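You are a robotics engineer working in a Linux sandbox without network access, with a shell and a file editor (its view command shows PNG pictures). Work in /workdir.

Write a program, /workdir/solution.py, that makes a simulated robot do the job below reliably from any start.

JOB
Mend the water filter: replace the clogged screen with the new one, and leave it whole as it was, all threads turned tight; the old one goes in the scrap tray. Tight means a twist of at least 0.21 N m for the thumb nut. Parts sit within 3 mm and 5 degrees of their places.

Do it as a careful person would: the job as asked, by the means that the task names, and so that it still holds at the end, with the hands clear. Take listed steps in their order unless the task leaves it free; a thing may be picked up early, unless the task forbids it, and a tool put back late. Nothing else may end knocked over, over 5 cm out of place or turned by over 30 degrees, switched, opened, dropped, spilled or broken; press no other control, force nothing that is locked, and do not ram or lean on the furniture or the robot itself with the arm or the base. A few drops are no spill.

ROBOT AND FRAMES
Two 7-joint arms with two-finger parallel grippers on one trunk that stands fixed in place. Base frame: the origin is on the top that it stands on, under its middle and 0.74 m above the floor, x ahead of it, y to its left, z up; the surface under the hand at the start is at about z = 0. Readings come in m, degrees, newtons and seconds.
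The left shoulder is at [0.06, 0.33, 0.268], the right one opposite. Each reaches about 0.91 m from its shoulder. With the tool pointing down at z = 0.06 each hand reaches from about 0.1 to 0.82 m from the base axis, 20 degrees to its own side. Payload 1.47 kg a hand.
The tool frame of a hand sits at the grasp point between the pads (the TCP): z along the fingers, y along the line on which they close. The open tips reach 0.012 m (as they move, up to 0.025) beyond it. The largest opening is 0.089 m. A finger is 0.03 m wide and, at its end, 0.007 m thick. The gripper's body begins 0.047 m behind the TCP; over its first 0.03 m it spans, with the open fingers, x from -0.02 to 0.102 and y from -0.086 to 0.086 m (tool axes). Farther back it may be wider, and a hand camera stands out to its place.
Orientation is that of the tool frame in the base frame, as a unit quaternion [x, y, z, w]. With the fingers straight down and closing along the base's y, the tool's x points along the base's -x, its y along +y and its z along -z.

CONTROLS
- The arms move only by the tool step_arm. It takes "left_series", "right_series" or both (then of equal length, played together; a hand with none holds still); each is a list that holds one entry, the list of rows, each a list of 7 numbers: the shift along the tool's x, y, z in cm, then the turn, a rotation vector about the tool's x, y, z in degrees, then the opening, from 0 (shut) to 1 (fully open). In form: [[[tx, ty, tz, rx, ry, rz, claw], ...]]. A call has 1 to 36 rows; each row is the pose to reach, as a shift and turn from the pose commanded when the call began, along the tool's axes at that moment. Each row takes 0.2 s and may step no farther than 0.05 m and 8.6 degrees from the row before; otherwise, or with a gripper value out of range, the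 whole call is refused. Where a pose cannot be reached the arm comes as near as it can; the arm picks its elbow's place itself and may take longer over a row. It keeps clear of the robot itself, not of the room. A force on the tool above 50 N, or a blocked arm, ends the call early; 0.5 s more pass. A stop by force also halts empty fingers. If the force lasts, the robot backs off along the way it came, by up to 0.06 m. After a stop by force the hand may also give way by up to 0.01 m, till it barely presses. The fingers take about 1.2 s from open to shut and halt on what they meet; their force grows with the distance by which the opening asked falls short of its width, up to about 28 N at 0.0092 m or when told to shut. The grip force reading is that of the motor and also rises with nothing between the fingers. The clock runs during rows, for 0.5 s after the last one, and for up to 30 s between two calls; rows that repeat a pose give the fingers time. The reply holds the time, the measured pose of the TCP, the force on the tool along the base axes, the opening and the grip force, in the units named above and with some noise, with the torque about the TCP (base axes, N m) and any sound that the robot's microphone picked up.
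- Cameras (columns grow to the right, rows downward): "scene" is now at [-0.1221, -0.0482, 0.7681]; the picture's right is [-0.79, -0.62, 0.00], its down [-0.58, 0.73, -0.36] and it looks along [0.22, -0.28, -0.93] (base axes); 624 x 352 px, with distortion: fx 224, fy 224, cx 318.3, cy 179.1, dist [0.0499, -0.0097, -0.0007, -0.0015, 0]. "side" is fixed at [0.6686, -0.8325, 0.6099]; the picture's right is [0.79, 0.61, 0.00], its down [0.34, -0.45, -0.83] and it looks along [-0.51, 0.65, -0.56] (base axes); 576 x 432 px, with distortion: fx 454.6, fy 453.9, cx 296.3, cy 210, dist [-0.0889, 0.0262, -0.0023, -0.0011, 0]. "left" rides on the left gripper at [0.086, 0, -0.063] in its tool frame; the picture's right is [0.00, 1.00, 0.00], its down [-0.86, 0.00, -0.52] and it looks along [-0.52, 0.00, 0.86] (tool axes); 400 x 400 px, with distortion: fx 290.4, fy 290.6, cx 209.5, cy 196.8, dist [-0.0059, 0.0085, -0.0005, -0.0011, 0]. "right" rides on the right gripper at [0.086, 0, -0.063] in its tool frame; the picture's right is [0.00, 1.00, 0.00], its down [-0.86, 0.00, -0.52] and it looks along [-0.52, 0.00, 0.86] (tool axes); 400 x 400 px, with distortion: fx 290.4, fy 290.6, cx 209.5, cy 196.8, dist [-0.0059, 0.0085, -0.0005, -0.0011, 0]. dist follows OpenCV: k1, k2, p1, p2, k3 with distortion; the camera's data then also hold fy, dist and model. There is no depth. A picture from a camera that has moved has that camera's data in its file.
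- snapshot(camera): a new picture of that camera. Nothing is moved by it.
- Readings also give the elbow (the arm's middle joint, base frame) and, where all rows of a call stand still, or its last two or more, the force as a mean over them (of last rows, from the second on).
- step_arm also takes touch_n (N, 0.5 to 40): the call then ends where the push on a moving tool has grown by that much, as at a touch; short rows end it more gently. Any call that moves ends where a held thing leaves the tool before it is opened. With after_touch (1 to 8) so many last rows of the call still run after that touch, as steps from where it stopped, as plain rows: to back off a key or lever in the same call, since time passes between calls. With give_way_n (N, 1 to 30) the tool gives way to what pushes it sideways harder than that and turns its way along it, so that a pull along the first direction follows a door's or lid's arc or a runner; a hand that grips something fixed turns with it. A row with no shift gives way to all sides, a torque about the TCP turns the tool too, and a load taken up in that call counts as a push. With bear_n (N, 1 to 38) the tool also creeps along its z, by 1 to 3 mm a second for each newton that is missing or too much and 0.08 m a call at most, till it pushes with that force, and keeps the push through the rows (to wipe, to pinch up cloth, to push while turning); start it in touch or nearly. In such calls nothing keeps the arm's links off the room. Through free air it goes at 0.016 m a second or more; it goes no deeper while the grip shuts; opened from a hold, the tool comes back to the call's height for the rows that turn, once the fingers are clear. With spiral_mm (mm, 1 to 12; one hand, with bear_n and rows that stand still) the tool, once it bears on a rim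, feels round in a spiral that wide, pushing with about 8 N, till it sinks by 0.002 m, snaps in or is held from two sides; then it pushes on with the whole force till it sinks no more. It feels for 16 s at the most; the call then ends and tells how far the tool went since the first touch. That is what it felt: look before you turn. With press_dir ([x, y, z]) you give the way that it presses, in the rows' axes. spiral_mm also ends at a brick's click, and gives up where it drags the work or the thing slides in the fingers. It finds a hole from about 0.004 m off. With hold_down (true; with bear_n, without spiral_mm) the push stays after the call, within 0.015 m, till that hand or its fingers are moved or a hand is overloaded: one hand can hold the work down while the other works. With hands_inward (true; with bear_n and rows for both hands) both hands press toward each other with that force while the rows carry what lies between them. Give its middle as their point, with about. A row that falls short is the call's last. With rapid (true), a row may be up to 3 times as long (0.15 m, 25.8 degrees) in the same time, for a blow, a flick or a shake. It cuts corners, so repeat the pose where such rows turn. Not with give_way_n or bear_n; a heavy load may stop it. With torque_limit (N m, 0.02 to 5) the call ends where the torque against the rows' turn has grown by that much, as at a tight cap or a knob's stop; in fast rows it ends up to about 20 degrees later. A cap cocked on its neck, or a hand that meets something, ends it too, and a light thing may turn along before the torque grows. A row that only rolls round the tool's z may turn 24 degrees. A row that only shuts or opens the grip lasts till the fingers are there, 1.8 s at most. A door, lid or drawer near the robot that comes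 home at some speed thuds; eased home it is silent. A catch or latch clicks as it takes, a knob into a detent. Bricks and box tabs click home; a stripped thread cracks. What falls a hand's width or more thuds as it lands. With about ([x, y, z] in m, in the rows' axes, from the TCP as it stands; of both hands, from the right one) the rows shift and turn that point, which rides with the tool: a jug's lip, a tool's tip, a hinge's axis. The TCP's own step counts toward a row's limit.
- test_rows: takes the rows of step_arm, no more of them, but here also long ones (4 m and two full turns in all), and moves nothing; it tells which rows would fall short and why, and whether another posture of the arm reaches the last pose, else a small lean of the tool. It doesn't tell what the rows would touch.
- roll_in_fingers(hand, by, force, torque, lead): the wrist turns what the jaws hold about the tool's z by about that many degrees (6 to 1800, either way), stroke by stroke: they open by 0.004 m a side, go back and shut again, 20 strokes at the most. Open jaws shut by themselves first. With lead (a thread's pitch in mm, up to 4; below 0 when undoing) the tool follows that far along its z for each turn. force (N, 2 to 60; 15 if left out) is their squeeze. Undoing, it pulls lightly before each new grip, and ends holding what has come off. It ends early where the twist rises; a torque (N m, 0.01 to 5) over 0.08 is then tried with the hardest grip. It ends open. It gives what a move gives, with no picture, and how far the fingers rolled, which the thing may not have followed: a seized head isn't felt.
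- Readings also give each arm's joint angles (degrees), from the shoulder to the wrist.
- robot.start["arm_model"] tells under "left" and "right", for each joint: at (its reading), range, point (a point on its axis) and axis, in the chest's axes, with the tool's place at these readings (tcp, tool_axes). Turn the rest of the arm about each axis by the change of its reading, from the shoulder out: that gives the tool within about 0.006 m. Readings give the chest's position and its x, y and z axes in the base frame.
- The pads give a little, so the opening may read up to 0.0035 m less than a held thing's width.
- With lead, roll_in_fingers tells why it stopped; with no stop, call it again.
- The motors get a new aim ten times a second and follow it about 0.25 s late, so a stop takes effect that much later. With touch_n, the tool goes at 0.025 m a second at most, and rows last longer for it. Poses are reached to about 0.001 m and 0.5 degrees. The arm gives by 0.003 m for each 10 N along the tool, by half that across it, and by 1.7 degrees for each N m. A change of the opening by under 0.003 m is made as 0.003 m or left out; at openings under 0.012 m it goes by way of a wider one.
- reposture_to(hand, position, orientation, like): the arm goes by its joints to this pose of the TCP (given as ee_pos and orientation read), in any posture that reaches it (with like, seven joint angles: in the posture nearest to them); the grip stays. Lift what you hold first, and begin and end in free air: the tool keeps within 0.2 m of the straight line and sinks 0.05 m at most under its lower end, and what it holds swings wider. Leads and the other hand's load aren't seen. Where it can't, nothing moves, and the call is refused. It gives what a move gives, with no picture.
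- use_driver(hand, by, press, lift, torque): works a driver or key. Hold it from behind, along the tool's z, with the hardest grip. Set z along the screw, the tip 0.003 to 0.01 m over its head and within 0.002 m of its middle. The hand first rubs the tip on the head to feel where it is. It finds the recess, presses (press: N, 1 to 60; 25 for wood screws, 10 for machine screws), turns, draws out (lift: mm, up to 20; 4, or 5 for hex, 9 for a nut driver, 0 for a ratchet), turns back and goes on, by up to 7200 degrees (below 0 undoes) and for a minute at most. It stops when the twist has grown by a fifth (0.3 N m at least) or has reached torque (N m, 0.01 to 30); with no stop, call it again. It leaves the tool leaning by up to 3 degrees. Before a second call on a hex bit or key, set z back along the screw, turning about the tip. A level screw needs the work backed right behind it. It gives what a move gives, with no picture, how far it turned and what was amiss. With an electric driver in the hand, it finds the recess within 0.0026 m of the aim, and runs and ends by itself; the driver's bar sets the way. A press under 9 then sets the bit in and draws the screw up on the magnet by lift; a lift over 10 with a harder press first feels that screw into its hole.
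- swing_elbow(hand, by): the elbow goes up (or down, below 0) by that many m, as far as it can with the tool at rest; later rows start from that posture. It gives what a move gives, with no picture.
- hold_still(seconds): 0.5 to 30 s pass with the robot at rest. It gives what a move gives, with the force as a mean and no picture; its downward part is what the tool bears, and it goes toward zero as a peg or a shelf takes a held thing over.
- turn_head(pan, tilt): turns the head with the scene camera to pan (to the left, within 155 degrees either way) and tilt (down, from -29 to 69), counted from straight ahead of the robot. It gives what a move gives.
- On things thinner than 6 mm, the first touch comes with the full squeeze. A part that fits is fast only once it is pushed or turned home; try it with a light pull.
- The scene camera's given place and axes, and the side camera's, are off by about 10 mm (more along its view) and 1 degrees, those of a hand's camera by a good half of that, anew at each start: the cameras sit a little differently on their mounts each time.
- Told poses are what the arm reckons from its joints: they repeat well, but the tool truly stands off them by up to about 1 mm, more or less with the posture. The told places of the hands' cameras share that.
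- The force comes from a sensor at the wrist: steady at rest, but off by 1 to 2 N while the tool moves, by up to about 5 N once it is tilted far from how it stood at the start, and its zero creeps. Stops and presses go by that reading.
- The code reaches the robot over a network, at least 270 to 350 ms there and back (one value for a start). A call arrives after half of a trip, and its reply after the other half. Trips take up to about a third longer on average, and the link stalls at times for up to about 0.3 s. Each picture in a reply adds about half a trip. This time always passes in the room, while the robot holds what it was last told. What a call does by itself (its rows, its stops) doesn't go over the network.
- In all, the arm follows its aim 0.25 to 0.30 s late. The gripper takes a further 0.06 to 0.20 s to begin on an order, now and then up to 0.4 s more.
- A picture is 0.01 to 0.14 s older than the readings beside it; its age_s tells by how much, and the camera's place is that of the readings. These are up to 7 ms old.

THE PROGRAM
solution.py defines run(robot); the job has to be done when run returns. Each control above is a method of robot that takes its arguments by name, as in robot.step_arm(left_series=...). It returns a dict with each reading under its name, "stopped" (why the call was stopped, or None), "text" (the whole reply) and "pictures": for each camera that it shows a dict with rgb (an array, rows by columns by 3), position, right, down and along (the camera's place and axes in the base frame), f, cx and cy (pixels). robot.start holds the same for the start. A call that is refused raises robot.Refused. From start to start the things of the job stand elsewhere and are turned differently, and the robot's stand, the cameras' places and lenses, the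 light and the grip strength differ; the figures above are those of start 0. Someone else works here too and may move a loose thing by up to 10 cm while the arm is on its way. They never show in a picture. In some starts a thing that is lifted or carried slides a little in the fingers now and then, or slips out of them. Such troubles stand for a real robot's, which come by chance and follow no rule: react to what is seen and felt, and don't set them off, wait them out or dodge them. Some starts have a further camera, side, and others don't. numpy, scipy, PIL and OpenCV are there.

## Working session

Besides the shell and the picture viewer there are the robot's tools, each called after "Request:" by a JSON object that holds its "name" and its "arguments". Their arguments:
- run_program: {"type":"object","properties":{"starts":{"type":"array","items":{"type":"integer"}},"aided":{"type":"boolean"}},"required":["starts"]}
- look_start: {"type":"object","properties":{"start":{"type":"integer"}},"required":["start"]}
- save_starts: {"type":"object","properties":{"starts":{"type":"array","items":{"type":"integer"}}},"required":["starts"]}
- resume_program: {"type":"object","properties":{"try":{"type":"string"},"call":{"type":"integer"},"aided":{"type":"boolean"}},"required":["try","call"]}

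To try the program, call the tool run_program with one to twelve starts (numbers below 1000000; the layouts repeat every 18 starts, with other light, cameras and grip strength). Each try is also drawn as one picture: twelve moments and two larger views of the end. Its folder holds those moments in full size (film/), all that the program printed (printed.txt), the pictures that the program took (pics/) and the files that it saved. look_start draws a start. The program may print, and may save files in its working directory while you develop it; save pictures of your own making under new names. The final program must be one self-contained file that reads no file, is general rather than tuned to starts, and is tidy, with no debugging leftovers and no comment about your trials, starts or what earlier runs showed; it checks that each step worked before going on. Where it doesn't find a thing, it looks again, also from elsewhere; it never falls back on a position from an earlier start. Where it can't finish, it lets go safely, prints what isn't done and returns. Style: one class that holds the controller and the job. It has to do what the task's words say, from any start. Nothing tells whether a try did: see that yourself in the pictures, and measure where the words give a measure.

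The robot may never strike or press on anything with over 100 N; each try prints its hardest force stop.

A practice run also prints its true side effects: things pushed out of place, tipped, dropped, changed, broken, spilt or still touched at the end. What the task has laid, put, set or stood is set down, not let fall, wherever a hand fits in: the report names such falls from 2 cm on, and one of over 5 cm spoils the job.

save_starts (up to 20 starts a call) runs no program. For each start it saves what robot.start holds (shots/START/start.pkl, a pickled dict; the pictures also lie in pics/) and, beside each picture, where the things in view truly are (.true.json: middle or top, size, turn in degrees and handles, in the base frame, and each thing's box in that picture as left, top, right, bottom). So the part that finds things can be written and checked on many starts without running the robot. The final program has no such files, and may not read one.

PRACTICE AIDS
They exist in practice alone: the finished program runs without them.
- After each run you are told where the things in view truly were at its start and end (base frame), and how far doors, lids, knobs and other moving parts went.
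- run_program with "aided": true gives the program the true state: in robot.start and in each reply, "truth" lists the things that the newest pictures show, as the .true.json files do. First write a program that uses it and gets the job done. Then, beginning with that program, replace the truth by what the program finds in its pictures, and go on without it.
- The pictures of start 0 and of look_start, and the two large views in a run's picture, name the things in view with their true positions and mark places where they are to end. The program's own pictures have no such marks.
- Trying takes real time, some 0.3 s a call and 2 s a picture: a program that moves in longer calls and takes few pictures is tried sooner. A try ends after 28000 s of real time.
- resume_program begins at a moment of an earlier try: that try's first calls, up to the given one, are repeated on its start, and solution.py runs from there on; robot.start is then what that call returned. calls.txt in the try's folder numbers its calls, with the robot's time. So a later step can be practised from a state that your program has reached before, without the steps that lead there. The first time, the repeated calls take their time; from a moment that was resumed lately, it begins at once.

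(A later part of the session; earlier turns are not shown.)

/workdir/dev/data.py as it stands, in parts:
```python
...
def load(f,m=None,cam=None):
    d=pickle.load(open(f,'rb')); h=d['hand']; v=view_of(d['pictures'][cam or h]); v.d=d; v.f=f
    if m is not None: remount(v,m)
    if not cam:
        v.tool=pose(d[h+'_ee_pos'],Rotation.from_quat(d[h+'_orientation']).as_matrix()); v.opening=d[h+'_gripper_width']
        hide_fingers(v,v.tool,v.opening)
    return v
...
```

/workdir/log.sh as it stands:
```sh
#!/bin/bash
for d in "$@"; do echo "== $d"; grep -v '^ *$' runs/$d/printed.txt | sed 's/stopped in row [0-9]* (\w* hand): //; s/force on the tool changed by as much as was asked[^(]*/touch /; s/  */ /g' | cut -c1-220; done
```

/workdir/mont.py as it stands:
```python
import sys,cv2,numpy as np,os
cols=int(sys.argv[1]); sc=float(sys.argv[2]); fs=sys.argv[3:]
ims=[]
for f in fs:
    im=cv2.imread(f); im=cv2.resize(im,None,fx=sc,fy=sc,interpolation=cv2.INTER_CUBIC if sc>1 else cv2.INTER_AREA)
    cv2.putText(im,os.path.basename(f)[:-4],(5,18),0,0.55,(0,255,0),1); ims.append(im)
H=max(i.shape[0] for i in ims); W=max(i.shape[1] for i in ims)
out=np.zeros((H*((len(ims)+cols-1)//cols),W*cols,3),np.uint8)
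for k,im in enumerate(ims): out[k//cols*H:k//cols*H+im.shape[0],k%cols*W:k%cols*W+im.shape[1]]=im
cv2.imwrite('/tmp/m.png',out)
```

Request:
{"name": "run_program", "arguments": {"starts": [5016,5017,5018,5019,5020,5021,5027,5023,5045,5030,5024,5032]}}

```text
start 5016: the program ran to its end; ended at 724 s after 141 calls; force stops 0; side effects: none; picture: runs/028_start5016/film.png
truly, at the start (base frame, m): new screen middle [0.35, -0.129, 0.031], turned 33.0 degrees; filter bowl middle [0.24, -0.163, 0.083], turned -45.0 degrees; thumb nut middle [0.24, -0.163, 0.128], turned -45.0 degrees; clogged screen middle [0.24, -0.163, 0.079], turned -45.0 degrees; scrap tray top [0.301, -0.323, 0.004], turned -67.0 degrees; leaflet middle [0.485, 0.045, 0.133], turned -53.0 degrees; scrap tray middle [0.301, -0.323, 0.015], turned -67.0 degrees
truly, at the end (base frame, m): new screen middle [0.241, -0.162, 0.079], turned 40.0 degrees; filter bowl middle [0.241, -0.162, 0.083], turned -43.0 degrees; thumb nut middle [0.24, -0.163, 0.128], turned -72.0 degrees; clogged screen middle [0.301, -0.325, 0.035], turned -87.0 degrees; scrap tray top [0.301, -0.323, 0.004], turned -67.0 degrees; scrap tray middle [0.301, -0.323, 0.015], turned -67.0 degrees; leaflet middle [0.485, 0.045, 0.133], turned -53.0 degrees
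Done: find the filter.
Done: find the tray and the new screen.
Done: take the nut off.
Done: take the bowl off.
Done: take the old screen out.
Done: fit the new screen.
Done: fit the bowl.
Done: tighten the nut.
Done: leave the old screen in the tray.

start 5017: the program ran to its end; ended at 718 s after 137 calls; force stops 0; side effects: none; picture: runs/028_start5017/film.png
truly, at the start (base frame, m): new screen middle [0.217, 0.003, 0.031], turned -127.0 degrees; filter bowl middle [0.24, -0.233, 0.083], turned -45.0 degrees; thumb nut middle [0.24, -0.233, 0.128], turned -45.0 degrees; clogged screen middle [0.24, -0.233, 0.079], turned -45.0 degrees; scrap tray top [0.271, -0.409, 0.004], turned -11.0 degrees; leaflet middle [0.469, 0.022, 0.133], turned -37.0 degrees; scrap tray middle [0.271, -0.409, 0.015], turned -11.0 degrees
truly, at the end (base frame, m): new screen middle [0.241, -0.233, 0.079], turned -164.0 degrees; filter bowl middle [0.241, -0.233, 0.083], turned -46.0 degrees; thumb nut middle [0.24, -0.233, 0.128], turned -90.0 degrees; clogged screen middle [0.276, -0.412, 0.035], turned -94.0 degrees; scrap tray top [0.271, -0.409, 0.004], turned -11.0 degrees; scrap tray middle [0.271, -0.409, 0.015], turned -11.0 degrees; leaflet middle [0.469, 0.022, 0.133], turned -37.0 degrees
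Done: find the filter.
Done: find the tray and the new screen.
Done: take the nut off.
Done: take the bowl off.
Done: take the old screen out.
Done: fit the new screen.
Done: fit the bowl.
Done: tighten the nut.
Done: leave the old screen in the tray.

start 5018: the program ran to its end; ended at 747 s after 143 calls; force stops 0; side effects: none; picture: runs/028_start5018/film.png
truly, at the start (base frame, m): new screen middle [0.174, 0.017, 0.031], turned -39.0 degrees; filter bowl middle [0.24, -0.163, 0.083], turned -45.0 degrees; thumb nut middle [0.24, -0.163, 0.128], turned -45.0 degrees; clogged screen middle [0.24, -0.163, 0.079], turned -45.0 degrees; scrap tray top [0.378, -0.293, 0.004], turned -72.0 degrees; leaflet middle [0.456, -0.067, 0.133], turned -47.0 degrees; scrap tray middle [0.378, -0.293, 0.015], turned -72.0 degrees
truly, at the end (base frame, m): new screen middle [0.241, -0.162, 0.079], turned -68.0 degrees; filter bowl middle [0.241, -0.162, 0.083], turned -45.0 degrees; thumb nut middle [0.24, -0.163, 0.128], turned -95.0 degrees; clogged screen middle [0.382, -0.296, 0.035], turned -82.0 degrees; scrap tray top [0.378, -0.293, 0.004], turned -72.0 degrees; leaflet middle [0.456, -0.067, 0.133], turned -47.0 degrees; scrap tray middle [0.378, -0.293, 0.015], turned -72.0 degrees
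Done: find the filter.
Done: find the tray and the new screen.
Done: take the nut off.
Done: take the bowl off.
Done: take the old screen out.
Done: fit the new screen.
Done: fit the bowl.
Done: tighten the nut.
Done: leave the old screen in the tray.

start 5019: the program ran to its end; ended at 750 s after 144 calls; force stops 0; side effects: none; picture: runs/028_start5019/film.png
truly, at the start (base frame, m): new screen middle [0.095, 0.15, 0.031], turned 21.0 degrees; filter bowl middle [0.205, 0.065, 0.083], turned -90.0 degrees; thumb nut middle [0.205, 0.065, 0.128], turned -90.0 degrees; clogged screen middle [0.205, 0.065, 0.079], turned -90.0 degrees; scrap tray top [0.198, -0.194, 0.004], turned -92.0 degrees; leaflet middle [0.496, 0.118, 0.133], turned -75.0 degrees; scrap tray middle [0.198, -0.194, 0.015], turned -92.0 degrees
truly, at the end (base frame, m): new screen middle [0.205, 0.064, 0.079], turned 158.0 degrees; filter bowl middle [0.205, 0.064, 0.083], turned -90.0 degrees; thumb nut middle [0.205, 0.065, 0.128], turned -130.0 degrees; clogged screen middle [0.199, -0.199, 0.035], turned -104.0 degrees; scrap tray top [0.198, -0.194, 0.004], turned -92.0 degrees; leaflet middle [0.496, 0.118, 0.133], turned -75.0 degrees; scrap tray middle [0.198, -0.194, 0.015], turned -92.0 degrees
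Done: find the filter.
Done: find the tray and the new screen.
Done: take the nut off.
Done: take the bowl off.
Done: take the old screen out.
Done: fit the new screen.
Done: fit the bowl.
Done: tighten the nut.
Done: leave the old screen in the tray.

start 5020: the program ran to its end; ended at 747 s after 142 calls; force stops 0; side effects: none; picture: runs/028_start5020/film.png
truly, at the start (base frame, m): new screen middle [0.309, 0.258, 0.031], turned 149.0 degrees; filter bowl middle [0.205, 0.065, 0.083], turned -90.0 degrees; thumb nut middle [0.205, 0.065, 0.128], turned -90.0 degrees; clogged screen middle [0.205, 0.065, 0.079], turned -90.0 degrees; scrap tray top [0.175, -0.141, 0.004], turned -61.0 degrees; leaflet middle [0.525, 0.117, 0.133], turned -77.0 degrees
truly, at the end (base frame, m): new screen middle [0.205, 0.065, 0.079], turned 104.0 degrees; filter bowl middle [0.205, 0.064, 0.083], turned -86.0 degrees; thumb nut middle [0.205, 0.065, 0.128], turned -130.0 degrees; clogged screen middle [0.175, -0.146, 0.035], turned -100.0 degrees; scrap tray top [0.175, -0.141, 0.004], turned -61.0 degrees; scrap tray middle [0.175, -0.141, 0.015], turned -61.0 degrees; leaflet middle [0.525, 0.117, 0.133], turned -77.0 degrees
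Done: find the filter.
Done: find the tray and the new screen.
Done: take the nut off.
Done: take the bowl off.
Done: take the old screen out.
Done: fit the new screen.
Done: fit the bowl.
Done: tighten the nut.
Done: leave the old screen in the tray.

start 5021: the program ran to its end; ended at 792 s after 162 calls; force stops 0; side effects: none; picture: runs/028_start5021/film.png
truly, at the start (base frame, m): new screen middle [0.064, 0.089, 0.031], turned -166.0 degrees; filter bowl middle [0.205, 0.065, 0.083], turned -90.0 degrees; thumb nut middle [0.205, 0.065, 0.128], turned -90.0 degrees; clogged screen middle [0.205, 0.065, 0.079], turned -90.0 degrees; scrap tray top [0.146, -0.096, 0.004], turned -113.0 degrees; leaflet middle [0.526, 0.147, 0.133], turned -82.0 degrees
truly, at the end (base frame, m): new screen middle [0.205, 0.064, 0.079], turned 86.0 degrees; filter bowl middle [0.206, 0.064, 0.083], turned -90.0 degrees; thumb nut middle [0.205, 0.065, 0.128], turned -25.0 degrees; clogged screen middle [0.145, -0.101, 0.035], turned -107.0 degrees; scrap tray top [0.146, -0.096, 0.004], turned -113.0 degrees; scrap tray middle [0.146, -0.096, 0.015], turned -113.0 degrees; leaflet middle [0.526, 0.147, 0.133], turned -82.0 degrees
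Done: find the filter.
Done: find the tray and the new screen.
Done: take the nut off.
Done: take the bowl off.
Done: take the old screen out.
Done: fit the new screen.
Done: fit the bowl.
Trying again: the nut isn't where it was.
Done: tighten the nut.
Done: leave the old screen in the tray.

start 5027: the program ran to its end; ended at 730 s after 140 calls; force stops 0; side effects: none; picture: runs/028_start5027/film.png
truly, at the start (base frame, m): new screen middle [0.403, 0.366, 0.031], turned -159.0 degrees; filter bowl middle [0.262, 0.184, 0.083], turned -135.0 degrees; thumb nut middle [0.262, 0.184, 0.128], turned -135.0 degrees; clogged screen middle [0.262, 0.184, 0.079], turned -135.0 degrees; scrap tray top [0.068, 0.133, 0.004], turned -142.0 degrees; leaflet middle [0.504, 0.105, 0.133], turned -151.0 degrees
truly, at the end (base frame, m): new screen middle [0.262, 0.183, 0.079], turned 159.0 degrees; filter bowl middle [0.262, 0.183, 0.083], turned -135.0 degrees; thumb nut middle [0.262, 0.184, 0.128], turned -167.0 degrees; clogged screen middle [0.064, 0.113, 0.035], turned -68.0 degrees; scrap tray top [0.068, 0.133, 0.004], turned -142.0 degrees; leaflet middle [0.504, 0.105, 0.133], turned -151.0 degrees; scrap tray middle [0.068, 0.133, 0.015], turned -142.0 degrees
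Done: find the filter.
Done: find the tray and the new screen.
Done: take the nut off.
Done: take the bowl off.
Done: take the old screen out.
Done: fit the new screen.
Done: fit the bowl.
Done: tighten the nut.
Done: leave the old screen in the tray.

start 5023: the program ran to its end; ended at 794 s after 158 calls; force stops 0; side effects: none; picture: runs/028_start5023/film.png
truly, at the start (base frame, m): new screen middle [0.082, 0.121, 0.031], turned -163.0 degrees; filter bowl middle [0.205, 0.165, 0.083], turned -90.0 degrees; thumb nut middle [0.205, 0.165, 0.128], turned -90.0 degrees; clogged screen middle [0.205, 0.165, 0.079], turned -90.0 degrees; scrap tray top [0.177, -0.018, 0.004], turned -82.0 degrees; leaflet middle [0.486, 0.127, 0.133], turned -79.0 degrees
truly, at the end (base frame, m): new screen middle [0.205, 0.165, 0.079], turned 127.0 degrees; filter bowl middle [0.206, 0.164, 0.083], turned -84.0 degrees; thumb nut middle [0.205, 0.165, 0.128], turned -136.0 degrees; clogged screen middle [0.178, -0.021, 0.035], turned -114.0 degrees; scrap tray top [0.177, -0.018, 0.004], turned -82.0 degrees; scrap tray middle [0.177, -0.018, 0.015], turned -82.0 degrees; leaflet middle [0.486, 0.127, 0.133], turned -79.0 degrees
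Done: find the filter.
Done: find the tray and the new screen.
Done: take the nut off.
Done: take the bowl off.
Done: take the old screen out.
Done: fit the new screen.
Trying again: the bowl isn't where it was.
Done: fit the bowl.
Done: tighten the nut.
Done: leave the old screen in the tray.

start 5045: the program ran to its end; ended at 726 s after 139 calls; force stops 0; side effects: none; picture: runs/028_start5045/film.png
truly, at the start (base frame, m): new screen middle [0.403, 0.366, 0.031], turned -159.0 degrees; filter bowl middle [0.262, 0.184, 0.083], turned -135.0 degrees; thumb nut middle [0.262, 0.184, 0.128], turned -135.0 degrees; clogged screen middle [0.262, 0.184, 0.079], turned -135.0 degrees; scrap tray top [0.068, 0.133, 0.004], turned -142.0 degrees; leaflet middle [0.504, 0.105, 0.133], turned -151.0 degrees
truly, at the end (base frame, m): new screen middle [0.262, 0.183, 0.079], turned 159.0 degrees; filter bowl middle [0.262, 0.183, 0.083], turned -135.0 degrees; thumb nut middle [0.262, 0.184, 0.128], turned -173.0 degrees; clogged screen middle [0.066, 0.108, 0.035], turned -67.0 degrees; scrap tray top [0.068, 0.133, 0.004], turned -142.0 degrees; leaflet middle [0.504, 0.105, 0.133], turned -151.0 degrees; scrap tray middle [0.068, 0.133, 0.015], turned -142.0 degrees
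Done: find the filter.
Done: find the tray and the new screen.
Done: take the nut off.
Done: take the bowl off.
Done: take the old screen out.
Done: fit the new screen.
Done: fit the bowl.
Done: tighten the nut.
Done: leave the old screen in the tray.

start 5030: the program ran to its end; ended at 747 s after 139 calls; force stops 0; side effects: none; picture: runs/028_start5030/film.png
truly, at the start (base frame, m): new screen middle [0.087, 0.029, 0.031], turned 9.0 degrees; filter bowl middle [0.205, 0.065, 0.083], turned -90.0 degrees; thumb nut middle [0.205, 0.065, 0.128], turned -90.0 degrees; clogged screen middle [0.205, 0.065, 0.079], turned -90.0 degrees; scrap tray top [0.153, -0.113, 0.004], turned -65.0 degrees; leaflet middle [0.522, -0.048, 0.133], turned -109.0 degrees; scrap tray middle [0.153, -0.113, 0.015], turned -65.0 degrees
truly, at the end (base frame, m): new screen middle [0.205, 0.065, 0.079], turned -73.0 degrees; filter bowl middle [0.206, 0.064, 0.083], turned -90.0 degrees; thumb nut middle [0.205, 0.065, 0.128], turned 47.0 degrees; clogged screen middle [0.152, -0.117, 0.035], turned -107.0 degrees; scrap tray top [0.153, -0.113, 0.004], turned -65.0 degrees; scrap tray middle [0.153, -0.113, 0.015], turned -65.0 degrees; leaflet middle [0.522, -0.048, 0.133], turned -109.0 degrees
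Done: find the filter.
Done: find the tray and the new screen.
Done: take the nut off.
Done: take the bowl off.
Done: take the old screen out.
Done: fit the new screen.
Done: fit the bowl.
Done: tighten the nut.
Done: leave the old screen in the tray.

start 5024: the program ran to its end; ended at 718 s after 137 calls; force stops 0; side effects: none; picture: runs/028_start5024/film.png
truly, at the start (base frame, m): new screen middle [0.095, 0.086, 0.031], turned -38.0 degrees; filter bowl middle [0.205, 0.065, 0.083], turned -90.0 degrees; thumb nut middle [0.205, 0.065, 0.128], turned -90.0 degrees; clogged screen middle [0.205, 0.065, 0.079], turned -90.0 degrees; scrap tray top [0.117, -0.168, 0.004], turned -111.0 degrees; leaflet middle [0.545, 0.022, 0.133], turned -95.0 degrees; scrap tray middle [0.117, -0.168, 0.015], turned -111.0 degrees
truly, at the end (base frame, m): new screen middle [0.205, 0.064, 0.079], turned -137.0 degrees; filter bowl middle [0.205, 0.064, 0.083], turned -93.0 degrees; thumb nut middle [0.205, 0.065, 0.128], turned -131.0 degrees; clogged screen middle [0.119, -0.173, 0.035], turned -73.0 degrees; scrap tray top [0.117, -0.168, 0.004], turned -111.0 degrees; scrap tray middle [0.117, -0.168, 0.015], turned -111.0 degrees; leaflet middle [0.545, 0.022, 0.133], turned -95.0 degrees
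Done: find the filter.
Done: find the tray and the new screen.
Done: take the nut off.
Done: take the bowl off.
Done: take the old screen out.
Done: fit the new screen.
Done: fit the bowl.
Done: tighten the nut.
Done: leave the old screen in the tray.

start 5032: the program ran to its end; ended at 749 s after 136 calls; force stops 0; side effects: none; picture: runs/028_start5032/film.png
truly, at the start (base frame, m): new screen middle [0.267, 0.262, 0.031], turned 118.0 degrees; filter bowl middle [0.191, 0.113, 0.083], turned -135.0 degrees; thumb nut middle [0.191, 0.113, 0.128], turned -135.0 degrees; clogged screen middle [0.191, 0.113, 0.079], turned -135.0 degrees; scrap tray top [0.13, -0.101, 0.004], turned -143.0 degrees; leaflet middle [0.411, 0.06, 0.133], turned -128.0 degrees
truly, at the end (base frame, m): new screen middle [0.191, 0.113, 0.079], turned 77.0 degrees; filter bowl middle [0.191, 0.113, 0.083], turned -150.0 degrees; thumb nut middle [0.191, 0.113, 0.128], turned 176.0 degrees; clogged screen middle [0.129, -0.106, 0.035], turned -156.0 degrees; scrap tray top [0.13, -0.101, 0.004], turned -143.0 degrees; leaflet middle [0.411, 0.06, 0.133], turned -128.0 degrees; scrap tray middle [0.13, -0.101, 0.015], turned -143.0 degrees
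Done: find the filter.
Done: find the tray and the new screen.
Done: take the nut off.
Done: take the bowl off.
Done: take the old screen out.
Done: fit the new screen.
Done: fit the bowl.
Done: tighten the nut.
Done: leave the old screen in the tray.
```

```bash
cd /workdir && cp solution.py dev/final_v4.py; for r in 022_start3006 022_start3013; do ./log.sh $r | grep "==\| turn \|height\|choose nut.* 2[0-9]\.[0-9]* \|threaded nut\|bear_n.*135" | cut -c1-150; python - <<E
import pickle,glob
last=None
for f in sorted(glob.glob('runs/$r/*.pkl')):
    t=pickle.load(open(f,'rb'))['T']['thumb nut']; k=(t['centre'],t['yaw'])
    if k!=last: print(f[-22:],k)
    last=k
E
grep -B1 roll runs/$r/calls.txt | tr '\n' ';'; echo; done; for r in 028_start5030 027_start5012; do grep -B1 roll runs/$r/calls.txt | tr '\n' ';'; echo; done
```

```text
== 022_start3006
 height 8 nut 0.1285 [0.24, -0.233, 0.128]
 turn 275.9 it has come off its thread and is still held [ 240.5 -232.7 161.8 247.7 0.2] 0.0324 [0.24, -0.233, 0.14]
 choose nut [ 350.2 -173.6 29. 28.3 -0. ] rel 0 cost 4 awk 0 tests 1
 choose nut [ 350.4 -173.5 31.5 28.3 -0. ] rel 0 cost 4 awk 0 tests 1
 choose nut [ 257.9 -224.2 250. 28.1 0. ] rel -0 cost 2 awk 0 tests 1
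 choose nut [ 350.2 -174.3 28.4 28.2 0. ] rel 0 cost 0 awk 0 tests 1
 661.7 [ 240.3 -233.4 154. 100.1 -0.1] F [0.3, -2.5, 2.6] w 0.0324 ['bear_n'] ([0.24, -0.233, 0.135], 0)
 threaded nut missing 0.6
 turn 820.8 the twist at the wrist rose to the torque asked for [ 240.1 -233.7 144.9 -80.6 -0.7] 0.048 [0.24, -0.233, 0.128]
 height 44 nut 0.128 [0.24, -0.233, 0.128]
 choose nut [ 257.9 -224.2 250. 28.1 0. ] rel -0 cost 2 awk 0 tests 1
art3006/001_survey.pkl ([0.24, -0.233, 0.128], -45.0)
3006/009_put_aside.pkl ([0.351, -0.173, 0.189], 20.0)
3006/011_put_aside.pkl ([0.351, -0.174, 0.01], 20.0)
t3006/043_screw_on.pkl ([0.241, -0.233, 0.192], 92.0)
4_height_on_filter.pkl ([0.24, -0.233, 0.128], 84.0)
22 83.8 s step_arm;23 152.2 s roll_in_fingers;24 215.3 s roll_in_fingers;25 275.9 s roll_in_fingers;--;179 661.7 s step_arm;180 729.5 s roll_in_fingers;181 795.7 s roll_in_fingers;182 820.8 s roll_in_fingers;
== 022_start3013
 height 8 nut 0.1281 [0.24, -0.233, 0.128]
 turn 262.9 it has come off its thread and is still held [ 240.9 -233.6 158. 247.7 -0.2] 0.0328 [0.241, -0.233, 0.14]
 choose nut [ 350.5 -173.5 28.6 13.3 -0. ] rel -15 cost 4 awk 0 tests 1
 choose nut [ 258. -224.1 250. 28.1 0. ] rel 0 cost 2 awk 0 tests 1
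 choose nut [ 349.5 -173.9 28.4 13.3 0. ] rel -15 cost 0 awk 0 tests 1
 658.9 [ 240.4 -233.4 154.2 100.1 -0.2] F [1.7, 0.7, 0.3] w 0.0319 ['bear_n', 'spiral_mm'] it sank and bears again, or is held from two sides; the com
 662.9 [ 240.4 -233.4 154.1 100.1 -0.2] F [-1.7, -0.6, 4.9] w 0.0319 ['bear_n'] ([0.24, -0.233, 0.135], 0)
 threaded nut missing 0.5
 turn 824.4 the twist at the wrist rose to the torque asked for [ 240.4 -233. 146.2 -87.9 0.2] 0.0481 [0.24, -0.233, 0.128]
 height 43 nut 0.1277 [0.24, -0.233, 0.128]
 choose nut [ 258. -224.1 250. 28.1 0. ] rel 0 cost 2 awk 0 tests 1
art3013/001_survey.pkl ([0.24, -0.233, 0.128], -45.0)
3013/009_put_aside.pkl ([0.351, -0.174, 0.192], -177.0)
3013/010_put_aside.pkl ([0.35, -0.173, 0.01], -178.0)
t3013/042_screw_on.pkl ([0.24, -0.233, 0.191], -91.0)
3_height_on_filter.pkl ([0.24, -0.233, 0.128], -104.0)
22 82.7 s step_arm;23 151.9 s roll_in_fingers;24 215.4 s roll_in_fingers;25 262.9 s roll_in_fingers;--;178 662.9 s step_arm;179 733.2 s roll_in_fingers;180 798.9 s roll_in_fingers;181 824.4 s roll_in_fingers;
22 81.6 s step_arm;23 153.0 s roll_in_fingers;24 219.4 s roll_in_fingers;25 281.7 s roll_in_fingers;--;131 573.7 s step_arm;132 644.8 s roll_in_fingers;133 713.2 s roll_in_fingers;134 738.0 s roll_in_fingers;
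22 83.2 s step_arm;23 151.8 s roll_in_fingers;24 214.7 s roll_in_fingers;25 262.5 s roll_in_fingers;--;151 616.0 s step_arm;152 686.6 s roll_in_fingers;153 752.8 s roll_in_fingers;154 777.9 s roll_in_fingers;
```

```bash
cd /workdir && cmp solution.py runs/028_start5032/solution.py && echo same; grep -n "#" solution.py | grep -v -- "-----" ; grep -n "^class \|^import\|^from\|print(" solution.py; python mont.py 6 0.55 $(for r in runs/028_*; do ls $r/pics/*.png | tail -1; done)
```

```text
same
638:        self.aim = None             # pose last commanded
640:        self.mount = np.zeros(6)    # error of the hand camera's told pose
641:        self.axis = None            # place of the filter's stud
643:        self.ground = None          # map of the bare table round the stud
644:        self.overview = []          # stances and views of the table before the work
645:        self.parts = {}             # pose in which each part was last seen
647:        self.placed = set()         # parts that the hand has set where they belong
649:        self.load = None            # pose of the held part in tool axes
650:        self.tried = []             # stances already tried; a new attempt prefers others
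9:from types import SimpleNamespace
11:import cv2
12:import numpy as np
13:from scipy.optimize import least_squares
14:from scipy.spatial.transform import Rotation
631:class FilterRepair:
852:                    print(f"Looking again: {trouble}.")
1184:            print(f"Trying again: the {name} didn't go into its seat.")
1201:            print("Trying again: the nut didn't go onto the stud.")
1234:                print(f"Trying again: {trouble}.")
1247:            print(f"Left for later: {trouble}.")
1267:            print(f"Giving up: {trouble}.")
1282:            print(f"Done: {steps.pop(0)[0]}.")
1286:            print(f"Not done: {', '.join(title for title, _ in steps)}.")
```

View /tmp/m.png

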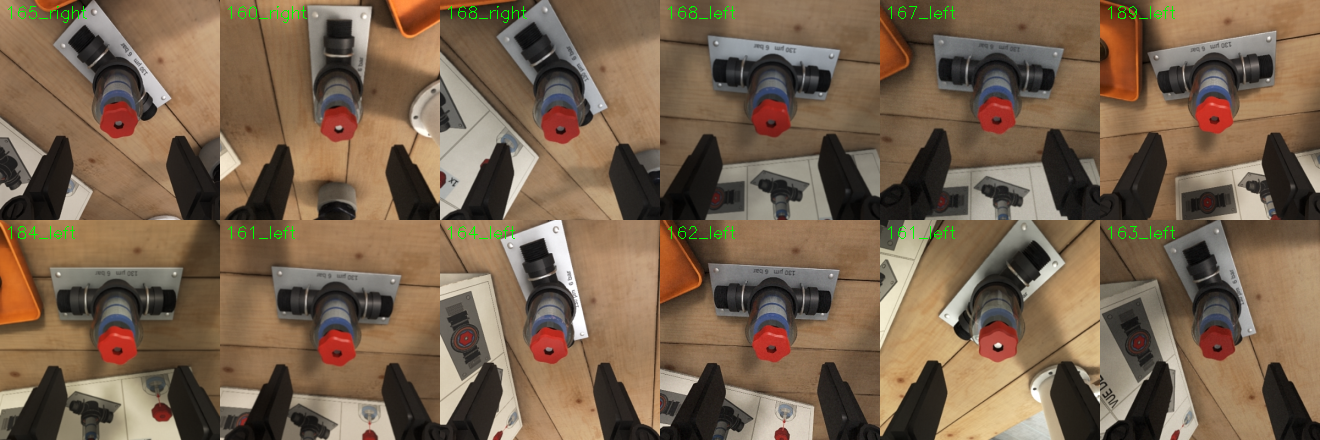

